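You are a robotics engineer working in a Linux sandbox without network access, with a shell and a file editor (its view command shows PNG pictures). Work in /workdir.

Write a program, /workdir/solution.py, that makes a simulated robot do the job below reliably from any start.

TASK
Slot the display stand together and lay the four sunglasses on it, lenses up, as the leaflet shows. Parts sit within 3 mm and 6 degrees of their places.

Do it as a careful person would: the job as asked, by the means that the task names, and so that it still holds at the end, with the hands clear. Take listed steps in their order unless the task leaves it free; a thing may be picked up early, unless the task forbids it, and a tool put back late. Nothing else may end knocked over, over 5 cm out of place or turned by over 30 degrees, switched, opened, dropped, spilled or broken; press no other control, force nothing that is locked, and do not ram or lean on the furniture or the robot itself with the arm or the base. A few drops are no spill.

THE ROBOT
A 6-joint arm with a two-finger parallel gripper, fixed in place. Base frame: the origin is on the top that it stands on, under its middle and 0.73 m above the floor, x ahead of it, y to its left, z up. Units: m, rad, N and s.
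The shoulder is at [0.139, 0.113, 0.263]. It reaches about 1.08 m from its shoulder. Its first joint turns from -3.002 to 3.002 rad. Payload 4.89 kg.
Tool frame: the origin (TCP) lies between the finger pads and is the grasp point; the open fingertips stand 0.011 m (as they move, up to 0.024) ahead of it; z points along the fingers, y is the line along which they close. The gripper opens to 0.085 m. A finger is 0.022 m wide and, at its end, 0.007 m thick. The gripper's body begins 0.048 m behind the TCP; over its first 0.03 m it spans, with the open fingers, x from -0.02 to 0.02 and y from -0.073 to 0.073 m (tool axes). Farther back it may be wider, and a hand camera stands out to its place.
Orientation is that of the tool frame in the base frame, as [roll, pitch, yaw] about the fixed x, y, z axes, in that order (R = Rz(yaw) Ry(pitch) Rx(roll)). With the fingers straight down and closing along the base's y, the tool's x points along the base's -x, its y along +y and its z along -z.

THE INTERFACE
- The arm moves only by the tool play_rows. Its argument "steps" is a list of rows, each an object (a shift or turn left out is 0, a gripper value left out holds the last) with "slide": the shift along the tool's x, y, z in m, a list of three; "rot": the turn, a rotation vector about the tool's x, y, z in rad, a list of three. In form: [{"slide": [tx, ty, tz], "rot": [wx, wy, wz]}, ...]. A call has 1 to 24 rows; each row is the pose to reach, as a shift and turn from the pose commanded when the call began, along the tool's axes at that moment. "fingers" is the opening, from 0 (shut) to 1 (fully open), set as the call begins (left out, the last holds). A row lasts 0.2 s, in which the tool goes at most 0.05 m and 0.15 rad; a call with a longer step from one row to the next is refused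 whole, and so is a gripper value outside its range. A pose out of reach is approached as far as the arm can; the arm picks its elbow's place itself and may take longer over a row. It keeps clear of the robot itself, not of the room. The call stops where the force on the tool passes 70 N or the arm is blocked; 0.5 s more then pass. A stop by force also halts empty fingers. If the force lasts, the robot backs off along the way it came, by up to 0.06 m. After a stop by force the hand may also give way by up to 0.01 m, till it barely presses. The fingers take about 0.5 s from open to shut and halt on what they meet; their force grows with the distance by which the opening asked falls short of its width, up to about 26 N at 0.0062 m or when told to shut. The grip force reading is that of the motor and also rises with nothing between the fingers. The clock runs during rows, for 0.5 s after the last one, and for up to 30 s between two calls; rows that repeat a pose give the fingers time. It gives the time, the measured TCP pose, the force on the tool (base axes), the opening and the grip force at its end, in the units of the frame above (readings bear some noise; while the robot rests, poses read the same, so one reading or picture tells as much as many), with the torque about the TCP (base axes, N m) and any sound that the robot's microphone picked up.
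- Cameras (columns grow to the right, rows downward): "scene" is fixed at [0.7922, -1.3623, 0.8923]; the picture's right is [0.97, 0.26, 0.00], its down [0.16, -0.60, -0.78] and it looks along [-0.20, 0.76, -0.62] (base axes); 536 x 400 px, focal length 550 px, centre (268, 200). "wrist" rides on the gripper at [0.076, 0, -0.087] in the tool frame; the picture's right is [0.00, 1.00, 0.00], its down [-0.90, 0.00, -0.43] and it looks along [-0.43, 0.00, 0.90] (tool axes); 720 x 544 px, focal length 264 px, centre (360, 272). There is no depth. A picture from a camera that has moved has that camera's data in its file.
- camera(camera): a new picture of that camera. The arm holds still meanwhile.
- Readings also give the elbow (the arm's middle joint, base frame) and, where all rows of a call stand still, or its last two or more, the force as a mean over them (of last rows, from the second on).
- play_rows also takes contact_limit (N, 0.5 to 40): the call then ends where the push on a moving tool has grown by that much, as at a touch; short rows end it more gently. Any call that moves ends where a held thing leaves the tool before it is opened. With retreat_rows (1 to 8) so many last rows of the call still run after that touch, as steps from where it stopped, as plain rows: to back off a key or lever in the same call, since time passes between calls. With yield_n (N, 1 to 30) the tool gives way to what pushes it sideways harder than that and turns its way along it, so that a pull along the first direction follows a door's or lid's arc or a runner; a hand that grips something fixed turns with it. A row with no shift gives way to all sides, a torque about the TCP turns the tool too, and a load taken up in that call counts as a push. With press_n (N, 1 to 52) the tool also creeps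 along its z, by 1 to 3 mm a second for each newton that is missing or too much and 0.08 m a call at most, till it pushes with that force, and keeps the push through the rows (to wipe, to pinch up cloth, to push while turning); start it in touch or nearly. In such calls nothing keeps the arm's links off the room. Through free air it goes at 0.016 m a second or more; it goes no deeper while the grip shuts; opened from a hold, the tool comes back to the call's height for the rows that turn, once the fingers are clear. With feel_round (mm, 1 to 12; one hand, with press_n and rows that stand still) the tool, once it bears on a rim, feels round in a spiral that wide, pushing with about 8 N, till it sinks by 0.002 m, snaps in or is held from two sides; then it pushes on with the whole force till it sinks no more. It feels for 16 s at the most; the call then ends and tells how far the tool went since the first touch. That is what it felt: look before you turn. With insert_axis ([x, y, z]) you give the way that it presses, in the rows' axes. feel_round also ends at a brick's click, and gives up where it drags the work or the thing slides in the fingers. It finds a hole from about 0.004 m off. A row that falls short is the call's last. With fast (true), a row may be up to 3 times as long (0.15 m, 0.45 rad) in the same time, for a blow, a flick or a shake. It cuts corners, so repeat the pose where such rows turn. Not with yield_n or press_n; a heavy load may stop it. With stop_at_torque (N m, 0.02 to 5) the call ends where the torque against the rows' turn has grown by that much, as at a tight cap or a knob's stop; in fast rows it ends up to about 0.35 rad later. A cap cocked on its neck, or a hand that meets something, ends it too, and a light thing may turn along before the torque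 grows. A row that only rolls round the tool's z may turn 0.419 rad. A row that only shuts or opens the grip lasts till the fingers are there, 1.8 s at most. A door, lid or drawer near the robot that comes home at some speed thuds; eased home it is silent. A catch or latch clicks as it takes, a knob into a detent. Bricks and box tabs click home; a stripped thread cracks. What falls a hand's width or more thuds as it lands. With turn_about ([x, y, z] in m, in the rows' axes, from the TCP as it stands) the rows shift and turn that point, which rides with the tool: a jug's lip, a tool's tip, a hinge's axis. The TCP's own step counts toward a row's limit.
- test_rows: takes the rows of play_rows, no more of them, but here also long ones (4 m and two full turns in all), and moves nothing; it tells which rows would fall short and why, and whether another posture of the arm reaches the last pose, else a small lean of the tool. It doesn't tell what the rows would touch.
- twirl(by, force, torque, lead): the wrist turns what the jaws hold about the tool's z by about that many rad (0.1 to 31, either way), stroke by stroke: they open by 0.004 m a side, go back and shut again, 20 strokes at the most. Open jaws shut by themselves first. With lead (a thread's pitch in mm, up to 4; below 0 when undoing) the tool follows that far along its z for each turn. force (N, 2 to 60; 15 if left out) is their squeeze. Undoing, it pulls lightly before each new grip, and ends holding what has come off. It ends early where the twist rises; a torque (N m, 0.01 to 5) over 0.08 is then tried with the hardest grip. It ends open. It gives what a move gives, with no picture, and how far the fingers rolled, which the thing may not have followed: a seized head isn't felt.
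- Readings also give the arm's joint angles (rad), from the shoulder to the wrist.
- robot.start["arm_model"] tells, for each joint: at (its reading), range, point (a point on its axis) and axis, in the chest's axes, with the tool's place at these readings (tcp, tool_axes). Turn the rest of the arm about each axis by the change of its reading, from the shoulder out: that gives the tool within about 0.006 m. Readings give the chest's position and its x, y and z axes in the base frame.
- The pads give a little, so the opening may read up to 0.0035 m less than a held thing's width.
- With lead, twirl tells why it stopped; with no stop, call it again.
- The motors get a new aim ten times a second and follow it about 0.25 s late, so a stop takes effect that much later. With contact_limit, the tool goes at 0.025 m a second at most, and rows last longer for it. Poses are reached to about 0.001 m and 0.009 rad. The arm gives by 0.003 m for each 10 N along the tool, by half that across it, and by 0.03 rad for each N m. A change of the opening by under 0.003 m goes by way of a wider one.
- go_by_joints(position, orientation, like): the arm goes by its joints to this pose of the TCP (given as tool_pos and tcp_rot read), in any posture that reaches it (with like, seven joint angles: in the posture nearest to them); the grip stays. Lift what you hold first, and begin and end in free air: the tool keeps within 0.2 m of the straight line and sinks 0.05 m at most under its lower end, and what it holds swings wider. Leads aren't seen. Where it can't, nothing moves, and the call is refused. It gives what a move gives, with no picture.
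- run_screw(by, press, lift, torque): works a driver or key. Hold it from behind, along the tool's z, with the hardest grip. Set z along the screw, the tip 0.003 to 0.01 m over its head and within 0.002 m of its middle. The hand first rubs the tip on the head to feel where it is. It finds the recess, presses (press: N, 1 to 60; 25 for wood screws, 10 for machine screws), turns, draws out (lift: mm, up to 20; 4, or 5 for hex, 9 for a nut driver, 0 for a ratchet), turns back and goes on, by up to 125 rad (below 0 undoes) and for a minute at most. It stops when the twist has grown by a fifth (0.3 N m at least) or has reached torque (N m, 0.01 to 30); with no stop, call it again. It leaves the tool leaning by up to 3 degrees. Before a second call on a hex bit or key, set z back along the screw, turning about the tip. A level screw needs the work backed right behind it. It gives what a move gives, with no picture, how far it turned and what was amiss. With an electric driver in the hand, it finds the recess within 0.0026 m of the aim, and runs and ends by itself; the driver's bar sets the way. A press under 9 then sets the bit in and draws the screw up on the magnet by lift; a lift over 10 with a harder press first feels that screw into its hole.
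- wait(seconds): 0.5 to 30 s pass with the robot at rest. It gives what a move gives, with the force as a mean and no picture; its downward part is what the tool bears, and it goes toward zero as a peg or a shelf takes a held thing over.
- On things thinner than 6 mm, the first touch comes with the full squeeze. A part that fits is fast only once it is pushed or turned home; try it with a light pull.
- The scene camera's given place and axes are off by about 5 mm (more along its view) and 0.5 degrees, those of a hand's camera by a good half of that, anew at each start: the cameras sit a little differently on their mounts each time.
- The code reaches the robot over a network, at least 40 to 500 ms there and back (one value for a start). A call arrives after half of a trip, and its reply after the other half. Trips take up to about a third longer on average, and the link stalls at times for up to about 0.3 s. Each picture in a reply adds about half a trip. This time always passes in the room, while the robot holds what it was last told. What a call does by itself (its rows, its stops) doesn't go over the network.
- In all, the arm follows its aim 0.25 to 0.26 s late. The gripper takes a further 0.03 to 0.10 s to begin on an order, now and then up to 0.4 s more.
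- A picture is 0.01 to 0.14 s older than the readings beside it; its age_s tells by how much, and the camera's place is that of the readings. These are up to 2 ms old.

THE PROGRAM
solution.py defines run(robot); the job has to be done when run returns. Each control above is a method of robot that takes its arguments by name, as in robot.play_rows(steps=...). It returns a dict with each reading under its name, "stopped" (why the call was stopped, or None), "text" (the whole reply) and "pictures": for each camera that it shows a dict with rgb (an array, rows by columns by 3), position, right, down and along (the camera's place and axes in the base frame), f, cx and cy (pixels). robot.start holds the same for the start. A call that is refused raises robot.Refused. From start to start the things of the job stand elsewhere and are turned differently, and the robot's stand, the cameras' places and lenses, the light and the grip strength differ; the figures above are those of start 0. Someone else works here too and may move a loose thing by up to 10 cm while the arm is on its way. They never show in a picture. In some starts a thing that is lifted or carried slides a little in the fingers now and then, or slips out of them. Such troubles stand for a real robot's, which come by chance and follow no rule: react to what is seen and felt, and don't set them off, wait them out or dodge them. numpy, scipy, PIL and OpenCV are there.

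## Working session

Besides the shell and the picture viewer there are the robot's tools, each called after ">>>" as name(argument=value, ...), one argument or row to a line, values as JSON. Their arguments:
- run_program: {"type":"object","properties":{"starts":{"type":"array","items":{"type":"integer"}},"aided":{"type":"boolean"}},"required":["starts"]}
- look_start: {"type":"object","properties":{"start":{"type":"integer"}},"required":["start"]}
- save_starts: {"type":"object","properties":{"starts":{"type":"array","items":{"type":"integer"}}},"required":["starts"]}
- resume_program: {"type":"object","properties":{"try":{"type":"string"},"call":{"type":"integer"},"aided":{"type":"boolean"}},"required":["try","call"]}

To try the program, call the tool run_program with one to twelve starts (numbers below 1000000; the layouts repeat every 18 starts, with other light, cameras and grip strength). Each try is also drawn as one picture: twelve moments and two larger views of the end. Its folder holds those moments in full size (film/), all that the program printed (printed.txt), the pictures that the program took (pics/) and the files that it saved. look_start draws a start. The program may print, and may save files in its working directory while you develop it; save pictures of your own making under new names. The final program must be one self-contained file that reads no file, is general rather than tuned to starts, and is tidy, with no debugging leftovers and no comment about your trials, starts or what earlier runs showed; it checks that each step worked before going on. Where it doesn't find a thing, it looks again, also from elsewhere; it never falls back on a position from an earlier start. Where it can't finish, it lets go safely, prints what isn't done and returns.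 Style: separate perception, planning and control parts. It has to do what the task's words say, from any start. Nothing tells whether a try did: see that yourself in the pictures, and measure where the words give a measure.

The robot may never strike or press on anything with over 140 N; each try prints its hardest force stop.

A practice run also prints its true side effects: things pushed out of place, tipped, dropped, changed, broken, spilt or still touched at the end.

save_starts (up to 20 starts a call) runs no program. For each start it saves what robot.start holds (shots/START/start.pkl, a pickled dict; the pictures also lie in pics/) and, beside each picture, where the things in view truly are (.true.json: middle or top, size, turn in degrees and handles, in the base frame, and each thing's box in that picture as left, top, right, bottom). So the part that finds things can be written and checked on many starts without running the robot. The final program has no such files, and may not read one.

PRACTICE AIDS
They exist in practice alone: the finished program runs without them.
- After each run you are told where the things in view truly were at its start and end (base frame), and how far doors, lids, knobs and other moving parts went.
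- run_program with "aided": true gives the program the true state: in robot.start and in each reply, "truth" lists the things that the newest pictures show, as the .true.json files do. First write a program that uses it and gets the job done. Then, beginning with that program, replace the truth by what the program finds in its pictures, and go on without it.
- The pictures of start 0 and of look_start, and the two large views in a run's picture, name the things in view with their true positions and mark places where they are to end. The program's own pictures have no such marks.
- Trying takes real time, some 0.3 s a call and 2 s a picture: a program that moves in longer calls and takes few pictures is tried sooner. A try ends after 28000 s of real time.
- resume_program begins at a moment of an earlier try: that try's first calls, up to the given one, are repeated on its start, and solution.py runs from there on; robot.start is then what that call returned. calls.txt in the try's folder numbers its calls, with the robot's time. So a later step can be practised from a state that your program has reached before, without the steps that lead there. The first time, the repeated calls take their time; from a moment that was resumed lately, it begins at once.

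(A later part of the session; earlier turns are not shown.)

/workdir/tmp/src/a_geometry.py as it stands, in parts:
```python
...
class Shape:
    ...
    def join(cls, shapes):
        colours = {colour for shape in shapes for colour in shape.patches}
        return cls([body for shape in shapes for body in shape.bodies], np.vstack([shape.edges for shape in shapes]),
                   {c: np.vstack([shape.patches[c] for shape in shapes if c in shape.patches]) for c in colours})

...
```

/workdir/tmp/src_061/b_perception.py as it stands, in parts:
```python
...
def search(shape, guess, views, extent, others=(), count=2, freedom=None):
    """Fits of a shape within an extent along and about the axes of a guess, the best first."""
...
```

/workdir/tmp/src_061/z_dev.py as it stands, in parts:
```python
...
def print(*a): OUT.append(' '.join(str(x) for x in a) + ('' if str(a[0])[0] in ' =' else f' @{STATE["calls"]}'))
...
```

>>> run_program(
  starts=[120,121,122,123,124,125,126,127],
)

```text
start 120: the program ran to its end; ended at 1442 s after 576 calls; force stops 0; side effects: none; picture: runs/061_start120/film.png
truly, at the start (base frame, m): stand base middle [0.398, -0.443, 0.009], turned 88.0 degrees; stepped cheek middle [0.363, -0.123, 0.057], turned 94.0 degrees; forked post middle [0.535, -0.104, 0.075], turned 94.0 degrees; stepped cheek middle [0.36, -0.087, 0.057], turned 94.0 degrees; forked post middle [0.531, -0.048, 0.075], turned 94.0 degrees; mirror sign middle [0.376, -0.048, 0.054], turned -176.0 degrees; front rail middle [0.493, -0.763, 0.018], turned -180.0 degrees; shelf board middle [0.528, -0.661, 0.015], turned 180.0 degrees; white sunglasses middle [0.508, -0.212, 0.013], turned -179.0 degrees; front rail middle [0.321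, -0.764, 0.018], turned -180.0 degrees; shelf board middle [0.342, -0.661, 0.015], turned 180.0 degrees; green sunglasses middle [0.333, -0.277, 0.013], turned -180.0 degrees; front rail middle [0.493, -0.727, 0.018], turned -180.0 degrees; shelf board middle [0.528, -0.581, 0.015], turned 180.0 degrees; purple sunglasses middle [0.506, -0.283, 0.013], turned -170.0 degrees; front rail middle [0.321, -0.728, 0.018], turned -180.0 degrees
truly, at the end (base frame, m): stand base middle [0.397, -0.443, 0.009], turned 88.0 degrees; stepped cheek middle [0.408, -0.393, 0.057], turned 88.0 degrees; forked post middle [0.266, -0.367, 0.076], turned 88.0 degrees; stepped cheek middle [0.407, -0.493, 0.057], turned 88.0 degrees; forked post middle [0.263, -0.511, 0.076], turned -91.0 degrees; mirror sign middle [0.264, -0.44, 0.172], turned 88.0 degrees; front rail middle [0.339, -0.442, 0.104], turned 89.0 degrees; shelf board middle [0.31, -0.441, 0.107], turned 89.0 degrees; white sunglasses middle [0.499, -0.446, 0.057], turned 89.0 degrees; front rail middle [0.402, -0.443, 0.082], turned 89.0 degrees; shelf board middle [0.373, -0.442, 0.085], turned 89.0 degrees; green sunglasses middle [0.436, -0.444, 0.079], turned 88.0 degrees; front rail middle [0.528, -0.447, 0.038], turned 89.0 degrees; shelf board middle [0.499, -0.446, 0.041], turned 89.0 degrees; purple sunglasses middle [0.373, -0.443, 0.101], turned 89.0 degrees; front rail middle [0.465, -0.445, 0.06], turned 89.0 degrees
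first cheek: the cheek does not go all the way in @38
first cheek: the cheek has not found its groove @55
white sunglasses: the white sunglasses has been moved @429
white sunglasses: the fingers met something on the way to the white sunglasses @446
The stand is complete. @576
end calls 576 clock 1442.1 cpu 171 @576

start 121: the program ran to its end; ended at 1262 s after 594 calls; force stops 0; side effects: none; picture: runs/061_start121/film.png
truly, at the start (base frame, m): stand base middle [0.414, -0.426, 0.009], turned 86.0 degrees; stepped cheek middle [0.303, -0.149, 0.057], turned 92.0 degrees; forked post middle [0.476, -0.134, 0.075], turned 92.0 degrees; stepped cheek middle [0.302, -0.113, 0.057], turned 92.0 degrees; forked post middle [0.474, -0.078, 0.075], turned 92.0 degrees; mirror sign middle [0.318, -0.075, 0.054], turned -178.0 degrees; front rail middle [0.511, -0.759, 0.018], turned -178.0 degrees; shelf board middle [0.54, -0.651, 0.015], turned -179.0 degrees; white sunglasses middle [0.552, -0.221, 0.013], turned 180.0 degrees; front rail middle [0.339, -0.764, 0.018], turned -178.0 degrees; shelf board middle [0.354, -0.654, 0.015], turned -179.0 degrees; green sunglasses middle [0.358, -0.284, 0.013], turned 175.0 degrees; front rail middle [0.51, -0.723, 0.018], turned -178.0 degrees; shelf board middle [0.538, -0.571, 0.015], turned -179.0 degrees; purple sunglasses middle [0.541, -0.288, 0.013], turned 179.0 degrees; front rail middle [0.338, -0.728, 0.018], turned -178.0 degrees
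truly, at the end (base frame, m): stand base middle [0.414, -0.426, 0.009], turned 86.0 degrees; stepped cheek middle [0.428, -0.377, 0.057], turned 86.0 degrees; forked post middle [0.287, -0.345, 0.076], turned 86.0 degrees; stepped cheek middle [0.421, -0.477, 0.057], turned 86.0 degrees; forked post middle [0.276, -0.489, 0.076], turned 86.0 degrees; mirror sign middle [0.281, -0.416, 0.172], turned 86.0 degrees; front rail middle [0.482, -0.431, 0.06], turned 86.0 degrees; shelf board middle [0.327, -0.42, 0.107], turned 86.0 degrees; white sunglasses middle [0.516, -0.434, 0.057], turned 86.0 degrees; front rail middle [0.356, -0.422, 0.104], turned 86.0 degrees; shelf board middle [0.39, -0.424, 0.085], turned 86.0 degrees; green sunglasses middle [0.452, -0.429, 0.079], turned 85.0 degrees; front rail middle [0.545, -0.436, 0.038], turned 86.0 degrees; shelf board middle [0.516, -0.434, 0.041], turned 86.0 degrees; purple sunglasses middle [0.39, -0.425, 0.101], turned 85.0 degrees; front rail middle [0.419, -0.427, 0.082], turned 86.0 degrees
second cheek: the cheek does not go all the way in @71
second cheek: the cheek does not go in @136
The stand is complete. @594
end calls 594 clock 1262.2 cpu 129 @594

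start 122: the program ran to its end; ended at 1160 s after 477 calls; force stops 0; side effects: none; picture: runs/061_start122/film.png
truly, at the start (base frame, m): stand base middle [0.399, -0.421, 0.009], turned 91.0 degrees; stepped cheek middle [0.347, -0.127, 0.057], turned 91.0 degrees; forked post middle [0.52, -0.116, 0.075], turned 91.0 degrees; stepped cheek middle [0.347, -0.091, 0.057], turned 91.0 degrees; forked post middle [0.519, -0.06, 0.075], turned 91.0 degrees; mirror sign middle [0.364, -0.053, 0.054], turned -179.0 degrees; front rail middle [0.532, -0.761, 0.018], turned 179.0 degrees; shelf board middle [0.547, -0.643, 0.015], turned -176.0 degrees; white sunglasses middle [0.511, -0.203, 0.013], turned -169.0 degrees; front rail middle [0.36, -0.758, 0.018], turned 179.0 degrees; shelf board middle [0.361, -0.656, 0.015], turned -176.0 degrees; green sunglasses middle [0.346, -0.29, 0.013], turned -179.0 degrees; front rail middle [0.532, -0.725, 0.018], turned 179.0 degrees; shelf board middle [0.541, -0.563, 0.015], turned -176.0 degrees; purple sunglasses middle [0.503, -0.294, 0.013], turned 180.0 degrees; front rail middle [0.36, -0.722, 0.018], turned 179.0 degrees
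truly, at the end (base frame, m): stand base middle [0.399, -0.421, 0.009], turned 91.0 degrees; stepped cheek middle [0.408, -0.37, 0.057], turned 91.0 degrees; forked post middle [0.264, -0.352, 0.076], turned 91.0 degrees; stepped cheek middle [0.41, -0.47, 0.057], turned 91.0 degrees; forked post middle [0.267, -0.495, 0.076], turned 91.0 degrees; mirror sign middle [0.266, -0.424, 0.172], turned 91.0 degrees; front rail middle [0.341, -0.422, 0.104], turned 91.0 degrees; shelf board middle [0.312, -0.422, 0.107], turned 91.0 degrees; white sunglasses middle [0.501, -0.419, 0.057], turned 90.0 degrees; front rail middle [0.404, -0.421, 0.082], turned 91.0 degrees; shelf board middle [0.375, -0.421, 0.085], turned 91.0 degrees; green sunglasses middle [0.439, -0.42, 0.079], turned 91.0 degrees; front rail middle [0.53, -0.418, 0.038], turned 91.0 degrees; shelf board middle [0.501, -0.418, 0.041], turned 92.0 degrees; purple sunglasses middle [0.376, -0.422, 0.101], turned 91.0 degrees; front rail middle [0.467, -0.419, 0.06], turned 91.0 degrees
The stand is complete. @477
end calls 477 clock 1159.8 cpu 106 @477

start 123: the program ran to its end; ended at 1051 s after 510 calls; force stops 0; side effects: none; picture: runs/061_start123/film.png
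truly, at the start (base frame, m): stand base middle [0.426, -0.436, 0.009], turned 89.0 degrees; stepped cheek middle [0.305, -0.118, 0.057], turned 98.0 degrees; forked post middle [0.475, -0.086, 0.075], turned 98.0 degrees; stepped cheek middle [0.3, -0.083, 0.057], turned 98.0 degrees; forked post middle [0.467, -0.031, 0.075], turned 98.0 degrees; mirror sign middle [0.312, -0.043, 0.054], turned -172.0 degrees; front rail middle [0.486, -0.754, 0.018], turned -178.0 degrees; shelf board middle [0.478, -0.661, 0.015], turned 180.0 degrees; white sunglasses middle [0.487, -0.218, 0.013], turned -165.0 degrees; front rail middle [0.314, -0.761, 0.018], turned -178.0 degrees; shelf board middle [0.292, -0.661, 0.015], turned 180.0 degrees; green sunglasses middle [0.312, -0.279, 0.013], turned -174.0 degrees; front rail middle [0.484, -0.718, 0.018], turned -178.0 degrees; shelf board middle [0.478, -0.581, 0.015], turned 180.0 degrees; purple sunglasses middle [0.469, -0.306, 0.013], turned -179.0 degrees; front rail middle [0.312, -0.725, 0.018], turned -178.0 degrees
truly, at the end (base frame, m): stand base middle [0.426, -0.436, 0.009], turned 88.0 degrees; stepped cheek middle [0.437, -0.387, 0.057], turned 88.0 degrees; forked post middle [0.295, -0.361, 0.076], turned 89.0 degrees; stepped cheek middle [0.435, -0.487, 0.057], turned 89.0 degrees; forked post middle [0.291, -0.505, 0.076], turned 88.0 degrees; mirror sign middle [0.293, -0.433, 0.172], turned 88.0 degrees; front rail middle [0.494, -0.438, 0.06], turned 89.0 degrees; shelf board middle [0.465, -0.437, 0.063], turned -91.0 degrees; white sunglasses middle [0.528, -0.439, 0.057], turned 88.0 degrees; front rail middle [0.368, -0.435, 0.104], turned 89.0 degrees; shelf board middle [0.339, -0.434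, 0.107], turned 89.0 degrees; green sunglasses middle [0.464, -0.437, 0.079], turned 88.0 degrees; front rail middle [0.557, -0.44, 0.038], turned 89.0 degrees; shelf board middle [0.528, -0.439, 0.041], turned -91.0 degrees; purple sunglasses middle [0.402, -0.436, 0.101], turned 89.0 degrees; front rail middle [0.431, -0.437, 0.082], turned 89.0 degrees
second cheek: the cheek slipped out of the fingers @56
second cheek: the cheek slipped out of the fingers @73
The stand is complete. @510
end calls 510 clock 1051.2 cpu 143 @510

start 124: the program ran to its end; ended at 1037 s after 467 calls; force stops 0; side effects: none; picture: runs/061_start124/film.png
truly, at the start (base frame, m): stand base middle [0.434, -0.446, 0.009], turned 91.0 degrees; stepped cheek middle [0.316, -0.132, 0.057], turned 90.0 degrees; forked post middle [0.489, -0.124, 0.075], turned 90.0 degrees; stepped cheek middle [0.316, -0.096, 0.057], turned 90.0 degrees; forked post middle [0.489, -0.068, 0.075], turned 90.0 degrees; mirror sign middle [0.334, -0.059, 0.054], turned -180.0 degrees; front rail middle [0.501, -0.767, 0.018], turned 178.0 degrees; shelf board middle [0.528, -0.661, 0.015], turned 180.0 degrees; white sunglasses middle [0.518, -0.184, 0.013], turned 179.0 degrees; front rail middle [0.329, -0.76, 0.018], turned 178.0 degrees; shelf board middle [0.342, -0.661, 0.015], turned 180.0 degrees; green sunglasses middle [0.282, -0.3, 0.013], turned 161.0 degrees; front rail middle [0.503, -0.731, 0.018], turned 178.0 degrees; shelf board middle [0.528, -0.581, 0.015], turned 180.0 degrees; purple sunglasses middle [0.485, -0.304, 0.013], turned 177.0 degrees; front rail middle [0.331, -0.724, 0.018], turned 178.0 degrees
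truly, at the end (base frame, m): stand base middle [0.433, -0.446, 0.009], turned 91.0 degrees; stepped cheek middle [0.442, -0.396, 0.057], turned 91.0 degrees; forked post middle [0.299, -0.376, 0.076], turned 91.0 degrees; stepped cheek middle [0.444, -0.496, 0.057], turned 91.0 degrees; forked post middle [0.301, -0.52, 0.076], turned 91.0 degrees; mirror sign middle [0.3, -0.449, 0.172], turned 91.0 degrees; front rail middle [0.5, -0.446, 0.06], turned 91.0 degrees; shelf board middle [0.345, -0.447, 0.107], turned 91.0 degrees; white sunglasses middle [0.533, -0.445, 0.057], turned 90.0 degrees; front rail middle [0.374, -0.447, 0.104], turned 91.0 degrees; shelf board middle [0.408, -0.447, 0.085], turned 91.0 degrees; green sunglasses middle [0.471, -0.446, 0.079], turned 90.0 degrees; front rail middle [0.563, -0.445, 0.038], turned 91.0 degrees; shelf board middle [0.534, -0.445, 0.041], turned 91.0 degrees; purple sunglasses middle [0.408, -0.447, 0.101], turned 90.0 degrees; front rail middle [0.438, -0.447, 0.082], turned 91.0 degrees
The stand is complete. @467
end calls 467 clock 1036.9 cpu 110 @467

start 125: the program ran to its end; ended at 1147 s after 479 calls; force stops 0; side effects: none; picture: runs/061_start125/film.png
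truly, at the start (base frame, m): stand base middle [0.469, -0.431, 0.009], turned 84.0 degrees; stepped cheek middle [0.343, -0.132, 0.057], turned 95.0 degrees; forked post middle [0.514, -0.109, 0.075], turned 95.0 degrees; stepped cheek middle [0.339, -0.096, 0.057], turned 95.0 degrees; forked post middle [0.509, -0.053, 0.075], turned 95.0 degrees; mirror sign middle [0.354, -0.057, 0.054], turned -175.0 degrees; front rail middle [0.545, -0.765, 0.018], turned 180.0 degrees; shelf board middle [0.549, -0.672, 0.015], turned -179.0 degrees; white sunglasses middle [0.554, -0.212, 0.013], turned -169.0 degrees; front rail middle [0.373, -0.765, 0.018], turned 180.0 degrees; shelf board middle [0.363, -0.674, 0.015], turned -179.0 degrees; green sunglasses middle [0.356, -0.293, 0.013], turned -180.0 degrees; front rail middle [0.545, -0.729, 0.018], turned 180.0 degrees; shelf board middle [0.548, -0.592, 0.015], turned -179.0 degrees; purple sunglasses middle [0.562, -0.292, 0.013], turned -179.0 degrees; front rail middle [0.373, -0.729, 0.018], turned 180.0 degrees
truly, at the end (base frame, m): stand base middle [0.469, -0.431, 0.009], turned 84.0 degrees; stepped cheek middle [0.484, -0.382, 0.057], turned 84.0 degrees; forked post middle [0.344, -0.346, 0.076], turned 84.0 degrees; stepped cheek middle [0.474, -0.482, 0.057], turned 84.0 degrees; forked post middle [0.329, -0.489, 0.076], turned 84.0 degrees; mirror sign middle [0.336, -0.418, 0.172], turned 84.0 degrees; front rail middle [0.537, -0.438, 0.06], turned 84.0 degrees; shelf board middle [0.383, -0.422, 0.107], turned 85.0 degrees; white sunglasses middle [0.569, -0.442, 0.057], turned 84.0 degrees; front rail middle [0.411, -0.425, 0.104], turned 84.0 degrees; shelf board middle [0.445, -0.429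, 0.085], turned 85.0 degrees; green sunglasses middle [0.509, -0.436, 0.079], turned 84.0 degrees; front rail middle [0.6, -0.444, 0.038], turned 84.0 degrees; shelf board middle [0.571, -0.441, 0.041], turned 85.0 degrees; purple sunglasses middle [0.446, -0.43, 0.101], turned 84.0 degrees; front rail middle [0.474, -0.432, 0.082], turned 84.0 degrees
The stand is complete. @479
end calls 479 clock 1146.5 cpu 103 @479

start 126: the program ran to its end; ended at 1839 s after 691 calls; force stops 0; side effects: none; picture: runs/061_start126/film.png
truly, at the start (base frame, m): stand base middle [0.474, -0.379, 0.009], turned 88.0 degrees; stepped cheek middle [0.426, -0.081, 0.057], turned 83.0 degrees; forked post middle [0.598, -0.095, 0.075], turned 83.0 degrees; stepped cheek middle [0.43, -0.045, 0.057], turned 83.0 degrees; forked post middle [0.605, -0.039, 0.075], turned 83.0 degrees; mirror sign middle [0.453, -0.01, 0.054], turned 173.0 degrees; front rail middle [0.533, -0.707, 0.018], turned 180.0 degrees; shelf board middle [0.518, -0.61, 0.015], turned 177.0 degrees; white sunglasses middle [0.542, -0.157, 0.013], turned -176.0 degrees; front rail middle [0.361, -0.705, 0.018], turned 180.0 degrees; shelf board middle [0.333, -0.6, 0.015], turned 177.0 degrees; green sunglasses middle [0.335, -0.231, 0.013], turned 175.0 degrees; front rail middle [0.534, -0.671, 0.018], turned 180.0 degrees; shelf board middle [0.523, -0.531, 0.015], turned 177.0 degrees; purple sunglasses middle [0.495, -0.228, 0.013], turned 178.0 degrees; front rail middle [0.362, -0.669, 0.018], turned 180.0 degrees
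truly, at the end (base frame, m): stand base middle [0.474, -0.379, 0.009], turned 88.0 degrees; stepped cheek middle [0.485, -0.329, 0.057], turned 88.0 degrees; forked post middle [0.344, -0.302, 0.076], turned 88.0 degrees; stepped cheek middle [0.482, -0.429, 0.057], turned 88.0 degrees; forked post middle [0.339, -0.446, 0.076], turned 88.0 degrees; mirror sign middle [0.342, -0.374, 0.172], turned 88.0 degrees; front rail middle [0.542, -0.381, 0.06], turned 88.0 degrees; shelf board middle [0.45, -0.378, 0.085], turned 88.0 degrees; white sunglasses middle [0.576, -0.383, 0.057], turned 88.0 degrees; front rail middle [0.416, -0.376, 0.104], turned 88.0 degrees; shelf board middle [0.386, -0.375, 0.107], turned 88.0 degrees; green sunglasses middle [0.513, -0.38, 0.079], turned 88.0 degrees; front rail middle [0.604, -0.384, 0.038], turned 88.0 degrees; shelf board middle [0.575, -0.383, 0.041], turned 88.0 degrees; purple sunglasses middle [0.45, -0.379, 0.101], turned 87.0 degrees; front rail middle [0.479, -0.379, 0.082], turned 88.0 degrees
purple sunglasses: does not sit right yet @622
purple sunglasses: the fingers met something on the way to the purple sunglasses @632
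  placed purple sunglasses False [  5.5   3.5  -0.  -14.    6.   -2.7]
purple sunglasses: does not sit right yet @646
The stand is complete. @691
end calls 691 clock 1839.2 cpu 282 @691

start 127: the program ran to its end; ended at 1035 s after 470 calls; force stops 0; side effects: none; picture: runs/061_start127/film.png
truly, at the start (base frame, m): stand base middle [0.455, -0.432, 0.009], turned 89.0 degrees; stepped cheek middle [0.304, -0.116, 0.057], turned 76.0 degrees; forked post middle [0.473, -0.149, 0.075], turned 76.0 degrees; stepped cheek middle [0.312, -0.081, 0.057], turned 76.0 degrees; forked post middle [0.487, -0.095, 0.075], turned 76.0 degrees; mirror sign middle [0.339, -0.049, 0.054], turned 166.0 degrees; front rail middle [0.521, -0.758, 0.018], turned 180.0 degrees; shelf board middle [0.54, -0.666, 0.015], turned 178.0 degrees; white sunglasses middle [0.531, -0.231, 0.013], turned 178.0 degrees; front rail middle [0.349, -0.758, 0.018], turned 180.0 degrees; shelf board middle [0.354, -0.66, 0.015], turned 178.0 degrees; green sunglasses middle [0.343, -0.29, 0.013], turned -179.0 degrees; front rail middle [0.521, -0.722, 0.018], turned 180.0 degrees; shelf board middle [0.543, -0.586, 0.015], turned 178.0 degrees; purple sunglasses middle [0.507, -0.295, 0.013], turned 174.0 degrees; front rail middle [0.349, -0.722, 0.018], turned 180.0 degrees
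truly, at the end (base frame, m): stand base middle [0.455, -0.432, 0.009], turned 88.0 degrees; stepped cheek middle [0.466, -0.383, 0.057], turned 88.0 degrees; forked post middle [0.324, -0.357, 0.076], turned 88.0 degrees; stepped cheek middle [0.464, -0.483, 0.057], turned 89.0 degrees; forked post middle [0.321, -0.501, 0.076], turned 89.0 degrees; mirror sign middle [0.323, -0.429, 0.172], turned 89.0 degrees; front rail middle [0.523, -0.434, 0.06], turned 89.0 degrees; shelf board middle [0.368, -0.43, 0.107], turned -91.0 degrees; white sunglasses middle [0.558, -0.434, 0.057], turned 88.0 degrees; front rail middle [0.397, -0.431, 0.104], turned 89.0 degrees; shelf board middle [0.43, -0.432, 0.085], turned 89.0 degrees; green sunglasses middle [0.494, -0.433, 0.079], turned 88.0 degrees; front rail middle [0.586, -0.436, 0.038], turned 89.0 degrees; shelf board middle [0.557, -0.435, 0.041], turned 89.0 degrees; purple sunglasses middle [0.432, -0.432, 0.101], turned 88.0 degrees; front rail middle [0.46, -0.433, 0.082], turned 89.0 degrees
The stand is complete. @470
end calls 470 clock 1034.4 cpu 106 @470
```

```bash
cd /workdir; ls runs/061_start120 runs/061_start120/film; sed -n '/== first cheek/,/== second cheek/p' runs/061_start120/trace.txt | grep -v refine | cut -c1-170
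```

```text
runs/061_start120:
calls.txt
film
film.png
log.pkl
pics
printed.txt
solution.py
trace.txt

runs/061_start120/film:
00_0s.png
01_61s.png
02_104s.png
03_164s.png
04_240s.png
05_333s.png
06_519s.png
07_723s.png
08_949s.png
09_1109s.png
10_1299s.png
11_1442s.png
== first cheek call 16 clock 60.6 cpu 27
    search 0.93,0.88*0.99/194 0.92,0.87*0.99/194 0.56,0.49*1.00/187 0.50,0.44*0.98/179 0.47,0.42*0.73/200 [ 0.   0.1 -0.1  1.3 -0.  -0.1]
    length 0.93,0.88*0.99/194 [ 0.   0.1 -0.1  1.3 -0.  -0.1]
    grasp True 6 [-26.   0.  32.] [   0.    0. -100.] cost 0.0 room 11.9 at [ 347.8 -123.8   46.5] tilt 0.0
    fingers 0 6.2 [ 0.4 -0.3 -0.3]
    length 0.84,0.81*0.95/73 [ 0.1 -0.   0.2 -0.4 -1.  -1.2]
    peck 30 1 [  4.1   8.2  14.   -1.1 -37.    3. ] [-0.4  0.1  0.2]
    hold [-0.  -0.  -0.2 -0.4  1.  -1.2]
    peck 33 0 [  3.7  -0.1  10.3  -3.1 -39.    5. ] [ 0.2  0.  -0.8]
    peck 34 1 [  0.5   0.2   9.9  -1.1 -39.    5. ] [-0.6 -0.4 -0.5]
    peck 36 0 [  2.1   0.3   1.7  -1.1 -43.    3. ] [0.3 0.1 0. ]
    peck 37 1 [  1.4   0.1   2.7  -7.2 -25.    1. ] [ 0.9 -2.6  0.7]
    peck 38 1 [  1.4   0.2   2.6  -3.2 -22.   -1. ] [-0.1 -1.   0.4]
first cheek: the cheek does not go all the way in @38
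    anyway ['0.64,0.61*0.54/297', '0.60,0.57*0.55/213', '0.46,0.44*0.70/209'] [ 329.  -203.6    2.2]
    search 0.86,0.86*0.47/333 0.77,0.76*0.34/308 0.77,0.76*0.34/308 0.59,0.56*0.40/302 0.58,0.56*0.40/302 [107.2 157.6  -0.   -0.    0.   17.2]
    length 0.71,0.68*0.98/71 [ 1.6 -0.   0.1  0.3 -0.5 -1.2]
    peck 51 1 [  3.4   9.5  16.6   1.6 -32.6  -5. ] [-0.5 -0.2 -0.2]
    length 0.85,0.83*0.94/77 [-0.9 -0.   0.   0.5 -0.2  1.5]
    hold [ 0.7 -0.1  2.5  0.4  0.2 -0.9]
    peck 54 0 [  3.9  -0.2  10.6   1.1 -34.8  -7.5] [ 0.7 -0.4 -0.4]
    peck 55 0 [ -3.6   0.1  10.    1.1 -36.8  -6.5] [ 0.8  0.2 -0.3]
first cheek: the cheek has not found its groove @55
    search 0.95,0.91*0.95/166 0.95,0.91*0.95/166 0.94,0.90*0.95/166 0.94,0.90*0.95/166 0.94,0.80*0.27/143 [68.  -0.  -0.   0.   0.  -0.3]
    layby [648.4 324.    0.    0.    0.   -0.3]
    fingers 16.2 16.0 [ 0.1 -0.4  0.2]
  laid 71 [-106.     5.1   53.     0.    -0.   349.1] tool [-130.8   -3.2  133.8] [  -0.     0.6 -100. ]
    anyway ['0.88,0.81*1.00/720', '0.87,0.81*1.00/720', '0.79,0.73*1.00/709'] [543.1 329.1  52.7]
  examine 75 True [529.  324.1  42.6] [94.1 33.8  0. ] [ -0.   0. 100.]
    grasp True 6 [-26.   0.  32.] [-12.   0. -99.] cost 0.0 room 20.0 at [529.  324.1  42.6] tilt 0.12
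    way out [0. 0.]
    fingers 0 6.0 [1.  0.3 0.9]
    length 0.95,0.92*0.95/72 [ 0.6 -0.   0.1 -0.2 -0.2 -1.1]
    peck 89 1 [  4.    7.6  13.8  -0.2 -37.2  -1.3] [-0.2  0.7  0.9]
    hold [-0.2 -0.  -0.2 -0.2 -4.2 -1.1]
    peck 92 0 [  3.8  -0.2  10.8   0.6 -40.2  -1.4] [-0.9  0.1 -0.2]
    peck 93 1 [ -0.8   0.2   9.7   0.6 -40.2  -1.4] [ 0.1  0.1 -1.1]
    peck 95 0 [  0.1   0.2   1.5   0.6 -40.2  -1.4] [-0.2 -0.5 -0.6]
    peck 96 1 [ 0.2  0.2  0.  -0.1 -2.2 -1.3] [-0.3 -0.4  0.3]
    fingers 16.0 15.9 [ 0.1  1.  -0.1]
    search 0.87,0.84*1.00/190 0.86,0.84*0.99/190 [ 0.9 -0.2 -7.  10.2 -5.7 -3.2]
  placed first cheek True [ 0.6 -0.1  0.  -0.8  0.  -2.5]
== second cheek call 100 clock 286.7 cpu 58
```

```bash
cd /workdir; sed -n '/== second cheek/,/== rail of step 1/p' runs/061_start121/trace.txt | grep -v refine | cut -c1-170
```

```text
== second cheek call 44 clock 120.9 cpu 31
    search 0.93,0.89*0.99/194 0.92,0.88*0.99/194 0.52,0.47*0.96/195 0.48,0.43*0.99/184 0.46,0.41*0.95/195 [-0.5  0.  -0.  -0.6 -0.  -0.4]
    length 0.94,0.90*0.99/195 [-0.5  0.  -0.  -0.5 -0.1 -0.5]
    test 47 3 [ 270.9 -112.    88.9] [   0.   -0. -100.] [-99.9  -4.   -0. ] 1.12 would fall short: row 2, 3 (row 2: the arm would meet the robot's body; short by 0.005 m
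    test 48 3 [ 270.9 -112.    88.9] [-12.   -0.5 -99.3] [-99.2  -3.9  12. ] 1.0 would fall short: row 3 (row 3: the arm would meet the robot's body; short by 0.008 m and
    test 49 3 [ 270.9 -112.    88.9] [ 12.    0.4 -99.3] [-99.2  -3.9 -12. ] 1.26 would fall short: row 1, 2, 3 (row 1: the arm would meet the robot's body; short by 0.01
    grasp True 6 [-26.   0.  32.] [-24.   0. -97.] cost 0.0 room 0.1 at [ 287.5 -113.9   46.6] tilt 0.24
    fingers 0 6.3 [ 0.2 -0.5 -0.6]
    length 0.88,0.86*0.98/82 [ 0.1 -0.1  0.1  0.1 -0.   0.8]
    peck 62 1 [  3.6   7.6  13.8  -1.8 -37.1   0.5] [-0.2 -0.2  0.1]
    hold [ 0.5 -0.1 -0.2  0.1  0.9  0.8]
    peck 65 0 [  4.3  -0.2  10.2  -1.8 -39.1   0.5] [-0.1  0.4 -0.2]
    peck 66 1 [  3.5  -0.3  10.3  -1.8 -39.1   0.5] [-0.1 -0.1 -0.9]
    peck 67 1 [  3.5  -0.7  10.3  -3.7 -39.1   0.9] [-0.4 -0.2  0. ]
    peck 69 1 [  4.6  -0.6  10.1  -1.8 -39.1   0.5] [ 0.  -1.1 -0.6]
    peck 70 1 [  4.7  -0.6  10.1  -1.8 -39.1   0.5] [-0.2  0.5 -0.5]
    peck 71 1 [  4.8  -0.6  10.1  -1.8 -39.1   0.5] [-1.2  0.  -0.6]
second cheek: the cheek does not go all the way in @71
    length 0.71,0.61*0.98/51 [-18.4   0.1   0.    0.4  -0.1  -0.2]
    peck 85 1 [  3.8   8.5  21.1  -2.1 -40.2   2.4] [ 0.6  0.1 -0.7]
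    length 0.80,0.78*0.98/125 [-3.1 -0.   0.   0.3  0.1  0.5]
    hold [-22.4  -0.1   6.8   0.8   0.9   1.1]
    peck 88 1 [  4.1  -0.1  13.3  -2.5 -40.1   2.9] [0.  0.5 1.3]
    peck 90 1 [  4.2   1.   13.4  -4.4 -40.1   3.4] [ 0.1 -0.4  0.6]
    peck 92 1 [  4.2  -0.5  13.1  -4.4 -40.1   3.4] [0.6 0.8 0.3]
    peck 94 1 [  3.6   0.6  13.4  -4.4 -40.1   3.4] [-0.1  0.4 -0.1]
    peck 96 1 [  3.8  -1.1  13.5  -2.5 -40.1   1.9] [-0.1  0.8  0. ]
    peck 98 1 [  3.7   2.1  13.2  -2.5 -40.1   1.9] [-0.1  0.2 -0.5]
    peck 100 1 [  4.4  -1.5  13.1  -2.5 -42.1   1.9] [ 0.7 -0.7 -0.1]
    peck 102 1 [  4.2   2.2  12.9  -2.5 -42.1   1.9] [-0.7  0.  -0.4]
    peck 104 1 [  3.6   1.8  12.6  -2.5 -42.1   2.9] [ 0.7  1.2 -1.4]
    peck 106 1 [  4.2   0.7  12.6  -2.5 -42.1   2.9] [-0.5  0.2  0. ]
    peck 108 1 [  3.8   0.3  12.7  -3.5 -40.1   2.1] [-0.6  0.3  0. ]
    peck 110 1 [  4.5  -2.7  12.6  -4.4 -42.1   3.4] [0.  0.2 0.1]
    peck 112 1 [  4.3  -2.7  12.9  -4.4 -42.1   3.4] [-0.3 -0.1  0.1]
    peck 114 1 [  3.1  -1.8  12.7  -4.4 -40.1   3.4] [ 1.  -0.1  0.2]
    peck 116 1 [  3.6  -0.5  12.6  -4.4 -40.1   3.4] [0.8 0.  0.2]
    peck 118 1 [  3.8   1.9  12.7  -4.4 -42.1   3.4] [-0.4  0.3  0. ]
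    peck 120 1 [  4.6   1.3  12.6  -4.4 -42.1   3.4] [0.1 0.  0.6]
    peck 122 1 [  4.1  -0.9  12.7  -2.5 -42.1   2.9] [ 0.  -0.4 -0.2]
    peck 124 1 [  4.   -2.6  12.5  -4.4 -42.1   3.4] [-0.4  0.  -0.8]
    peck 126 1 [  4.    0.2  12.5  -4.4 -42.1   2.4] [-0.1 -0.8 -0.9]
    peck 128 1 [  3.7  -2.4  12.5  -4.4 -42.1   3.4] [-0.8  0.2  0.3]
    peck 130 1 [  3.9   2.7  12.7  -4.4 -42.1   3.4] [0.3 0.3 0.5]
    peck 132 1 [  4.1  -2.6  12.6  -4.4 -42.1   3.4] [ 0.3 -0.8  0.2]
    peck 134 1 [  4.5  -2.1  12.4  -4.4 -42.1   3.4] [ 0.1  0.4 -0.5]
    peck 136 1 [  4.6   1.2  12.6  -4.4 -42.1   3.4] [-0.2  0.2 -0.5]
second cheek: the cheek does not go in @136
    search 0.96,0.81*0.96/166 0.96,0.81*0.96/166 0.98,0.90*0.45/146 0.95,0.88*0.44/144 0.64,0.60*0.44/143 [70.4 -0.  -0.   0.  -0.  -1. ]
    layby [650.1 293.6  -0.   -0.    0.   -1.1]
    fingers 16.3 16.0 [ 0.6  0.2 -0.9]
  laid 153 [-106.     5.1   53.     0.    -0.   349.1] tool [-140.6   -6.3  148.1] [-22.2  -7.9 -97.2]
    anyway ['0.88,0.80*1.00/651', '0.87,0.80*1.00/651', '0.61,0.51*0.97/584'] [522.3 290.9  52.8]
  examine 157 True [508.3 285.7  42.6] [93.9 34.5 -0. ] [ -0.   0. 100.]
    anyway ['0.87,0.79*1.00/712', '0.87,0.78*1.00/712', '0.63,0.52*0.97/631'] [522.5 290.9  52.9]
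  examine 161 True [508.5 285.8  42.6] [93.9 34.5  0. ] [ -0.  -0. 100.]
    grasp True 6 [-26.   0.  32.] [   0.    0. -100.] cost 0.0 room 20.0 at [508.5 285.8  42.6] tilt 0.0
    way out [0. 0.]
    fingers 0 5.9 [ 0.6  0.2 -0.1]
    length 0.97,0.96*0.98/69 [ 0.5 -0.2  0.3  0.3 -0.3  0.4]
    peck 174 1 [  3.8   8.2  13.6   0.1 -40.3  -2. ] [-0.6  0.7 -0.5]
    hold [ 0.8 -0.2 -0.1  0.3 -0.3  0.4]
    peck 177 0 [  4.   -0.1  10.    0.1 -40.3   0. ] [ 0.3 -0.4 -0.8]
    peck 178 1 [ -1.2  -0.1  10.    0.3 -45.3   2. ] [ 1.   0.  -0.1]
    peck 180 0 [ -0.5  -0.3   2.   -1.9 -45.3  -0. ] [-0.2  0.4 -0.8]
    peck 181 1 [ 0.1 -0.3  1.8 -1.9 -9.3 -0. ] [-0.4  0.  -0.6]
    peck 182 1 [-0.3 -0.1 -0.1 -1.9 -2.3 -2. ] [1.1 0.7 0.5]
    fingers 16 16.0 [0.7 1.9 0.1]
    search 0.92,0.90*0.99/177 0.92,0.90*0.99/177 [  0.5  -0.1  -6.8 -10.4  -7.5  -0.1]
  placed second cheek True [ 0.1 -0.1  0.   1.3 -0.  -0.8]
== rail of step 1 call 186 clock 396.2 cpu 61
```

```bash
cd /workdir; cat > tmp/ch.py <<'E'
import glob,re,numpy as np,sys
for f in sorted(glob.glob('/workdir/runs/0*/trace.txt')):
    if int(f.split('/')[-2][:3])<int(sys.argv[1]): continue
    t=open(f).read()
    for sec in re.split(r'\n(?===)',t):
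        if not re.match(r'== \w+ cheek',sec): continue
        for part in sec.split('    hold')[1:]:
            P=[(int(m[0]),np.array(m[1].split(),float)) for m in re.findall(r'peck \d+ (\d) \[([^\]]*)\]',part.split('cheek:')[0].split('fingers')[0])]
            k=[i for i,(s,p) in enumerate(P) if p[2]<11.5]
            if not k: continue
            P=P[k[0]:]
            pl=re.search(r'placed \w+ cheek (\w+) \[([^\]]*)\]',part)
            print(f.split('/')[-2][:3],f.split('start')[-1].split('/')[0],k[0],' '.join(f'{"!" if s else ""}{p[0]:.1f}/{p[2]:.0f}' for s,p in P[:6]), '->',pl and pl[2].split()[0])
E
python3 tmp/ch.py 58
```

```text
058 90 12 4.0/10 !-0.2/10 0.8/2 !0.6/-1 -> 0.8
058 90 7 3.5/10 !-0.6/10 0.6/2 !0.4/-1 -> 0.7
058 91 0 3.8/10 !-0.2/10 0.5/2 !0.6/-0 -> 0.2
058 91 0 3.9/10 !0.4/10 1.6/2 !1.0/0 -> 0.2
058 92 0 3.9/10 !-0.4/10 0.0/2 !0.2/0 -> 0.5
058 92 0 4.2/10 !-1.1/10 -0.5/2 !-0.7/-0 -> -0.3
058 93 0 3.9/10 !-0.1/10 0.4/2 !0.3/0 -> 0.2
058 93 0 4.4/11 !-0.3/10 0.0/2 !0.6/0 -> 0.8
058 94 0 4.4/10 !0.5/10 1.3/2 !1.0/1 !1.3/-0 -> 0.9
058 94 0 3.9/10 !-0.2/10 0.4/2 !1.0/0 -> 0.7
058 95 0 3.8/10 !-0.0/9 0.8/2 !0.7/-0 -> 0.4
058 95 0 4.0/11 !-0.4/10 0.7/2 !0.1/-0 -> 0.
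058 96 0 4.5/10 !-0.2/10 0.9/2 !0.9/-0 -> 0.3
058 96 0 3.7/10 !-0.3/11 0.7/2 !0.2/0 -> 0.2
058 97 0 4.5/10 !-0.5/10 0.8/2 !-0.0/0 -> 0.
058 97 0 3.9/10 !-0.7/10 0.1/2 !0.4/0 -> 0.8
059 100 0 3.9/10 !-0.9/10 -0.1/1 !-0.2/0 -> 0.5
059 100 0 4.2/10 !-1.4/10 -0.5/2 !-0.7/0 -> -0.
059 101 0 3.3/10 !-0.6/10 0.8/2 !-0.3/0 -> -0.1
059 101 1 4.0/10 !-0.5/10 -0.0/2 !0.4/-0 -> 0.7
059 102 0 3.6/11 !-0.6/10 0.7/1 !0.0/-0 -> 0.1
059 102 1 4.1/10 !-0.0/10 1.0/2 !1.0/0 -> 0.9
059 103 7 3.8/10 !-0.1/10 0.8/2 !1.2/1 !0.7/-0 -> -0.2
059 103 0 4.0/10 !0.8/10 1.4/2 !1.8/0 -> 0.5
059 98 0 4.1/10 !-0.5/11 0.3/2 !0.5/0 -> 0.3
059 98 0 !4.0/11 !-0.7/10 0.4/2 !-0.0/0 -> 0.2
059 99 0 4.5/10 !-0.9/10 -0.4/2 !-0.4/2 !-0.5/2 -> None
059 99 0 3.8/11 !-2.8/10 -2.2/2 !-2.3/-0 -> 0.2
059 99 0 4.5/10 !-1.4/10 -0.5/2 !-0.8/0 -> 0.2
060 104 0 4.3/10 !-0.6/10 0.3/2 !0.5/-0 -> 0.5
060 104 0 4.0/10 !-0.5/10 0.1/2 !0.2/0 -> 0.6
060 105 0 4.0/10 !-0.2/10 0.4/2 !-0.0/-0 -> -0.1
060 106 0 4.2/11 !-0.4/10 0.6/2 !0.4/-0 -> 0.2
060 106 0 3.8/10 !-0.3/10 0.3/2 !0.5/0 -> 0.5
060 107 0 4.1/10 !-0.6/9 -0.1/2 !-0.1/0 -> 0.9
060 107 0 4.3/10 !-0.3/10 0.4/2 !0.5/0 -> 0.7
060 108 0 !4.2/10 !1.5/11 !1.2/11 2.3/2 !2.4/2 !2.2/0 -> 0.2
060 108 0 4.1/10 !-0.4/10 0.7/2 !0.7/-0 -> 0.4
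060 110 0 4.2/10 !-0.8/10 0.3/2 !-0.4/0 -> -0.
060 110 0 4.5/10 !-0.8/10 -0.7/2 !0.1/-0 -> 0.1
060 114 0 4.0/10 !-0.2/10 0.3/2 !0.5/0 -> 0.2
060 119 4 3.8/10 !-0.5/11 0.4/1 !0.2/0 -> 0.3
060 119 5 3.8/10 !-0.3/10 0.3/2 !0.5/-0 -> 0.5
061 120 0 3.7/10 !0.5/10 2.1/2 !1.4/3 !1.4/3 -> None
061 120 0 3.9/11 -3.6/10 -> None
061 120 0 3.8/11 !-0.8/10 0.1/2 !0.2/0 -> 0.6
061 120 0 3.4/11 !-0.5/11 0.4/2 !-0.0/-0 -> 0.2
061 121 1 4.4/10 !-1.0/10 -0.2/2 !-0.1/0 -> 0.5
061 121 0 4.3/10 !3.5/10 !3.5/10 !4.6/10 !4.7/10 !4.8/10 -> None
061 121 0 4.0/10 !-1.2/10 -0.5/2 !0.1/2 !-0.3/-0 -> 0.1
061 122 1 3.8/10 !-0.9/10 0.3/2 !-0.3/-0 -> 0.3
061 122 4 3.8/10 !-1.8/9 -0.9/2 !-1.0/0 -> -0.2
061 123 0 4.1/10 !-0.7/10 -0.1/2 !-0.3/-0 -> 0.2
061 123 0 3.9/10 !-1.0/9 -0.5/2 !-0.2/2 !-0.0/0 -> 0.4
061 124 0 4.1/10 !-0.1/10 0.2/2 !0.7/0 -> 0.4
061 124 0 4.6/10 !0.3/10 1.0/2 !1.1/2 !1.1/-0 -> 0.7
061 125 0 4.5/10 !-0.7/9 0.1/2 !-0.4/0 -> 0.5
061 125 0 4.0/11 !-0.7/10 0.7/2 !0.2/0 -> 0.7
061 126 2 3.5/10 !-0.2/10 0.2/2 !0.3/0 -> 0.2
061 126 0 4.2/10 !-0.6/10 0.4/2 !0.1/-0 -> -0.1
061 127 0 3.8/10 !-0.3/10 0.1/2 !0.1/-0 -> 0.4
061 127 2 4.1/10 !-0.5/10 0.7/2 !0.2/0 -> 0.6
```

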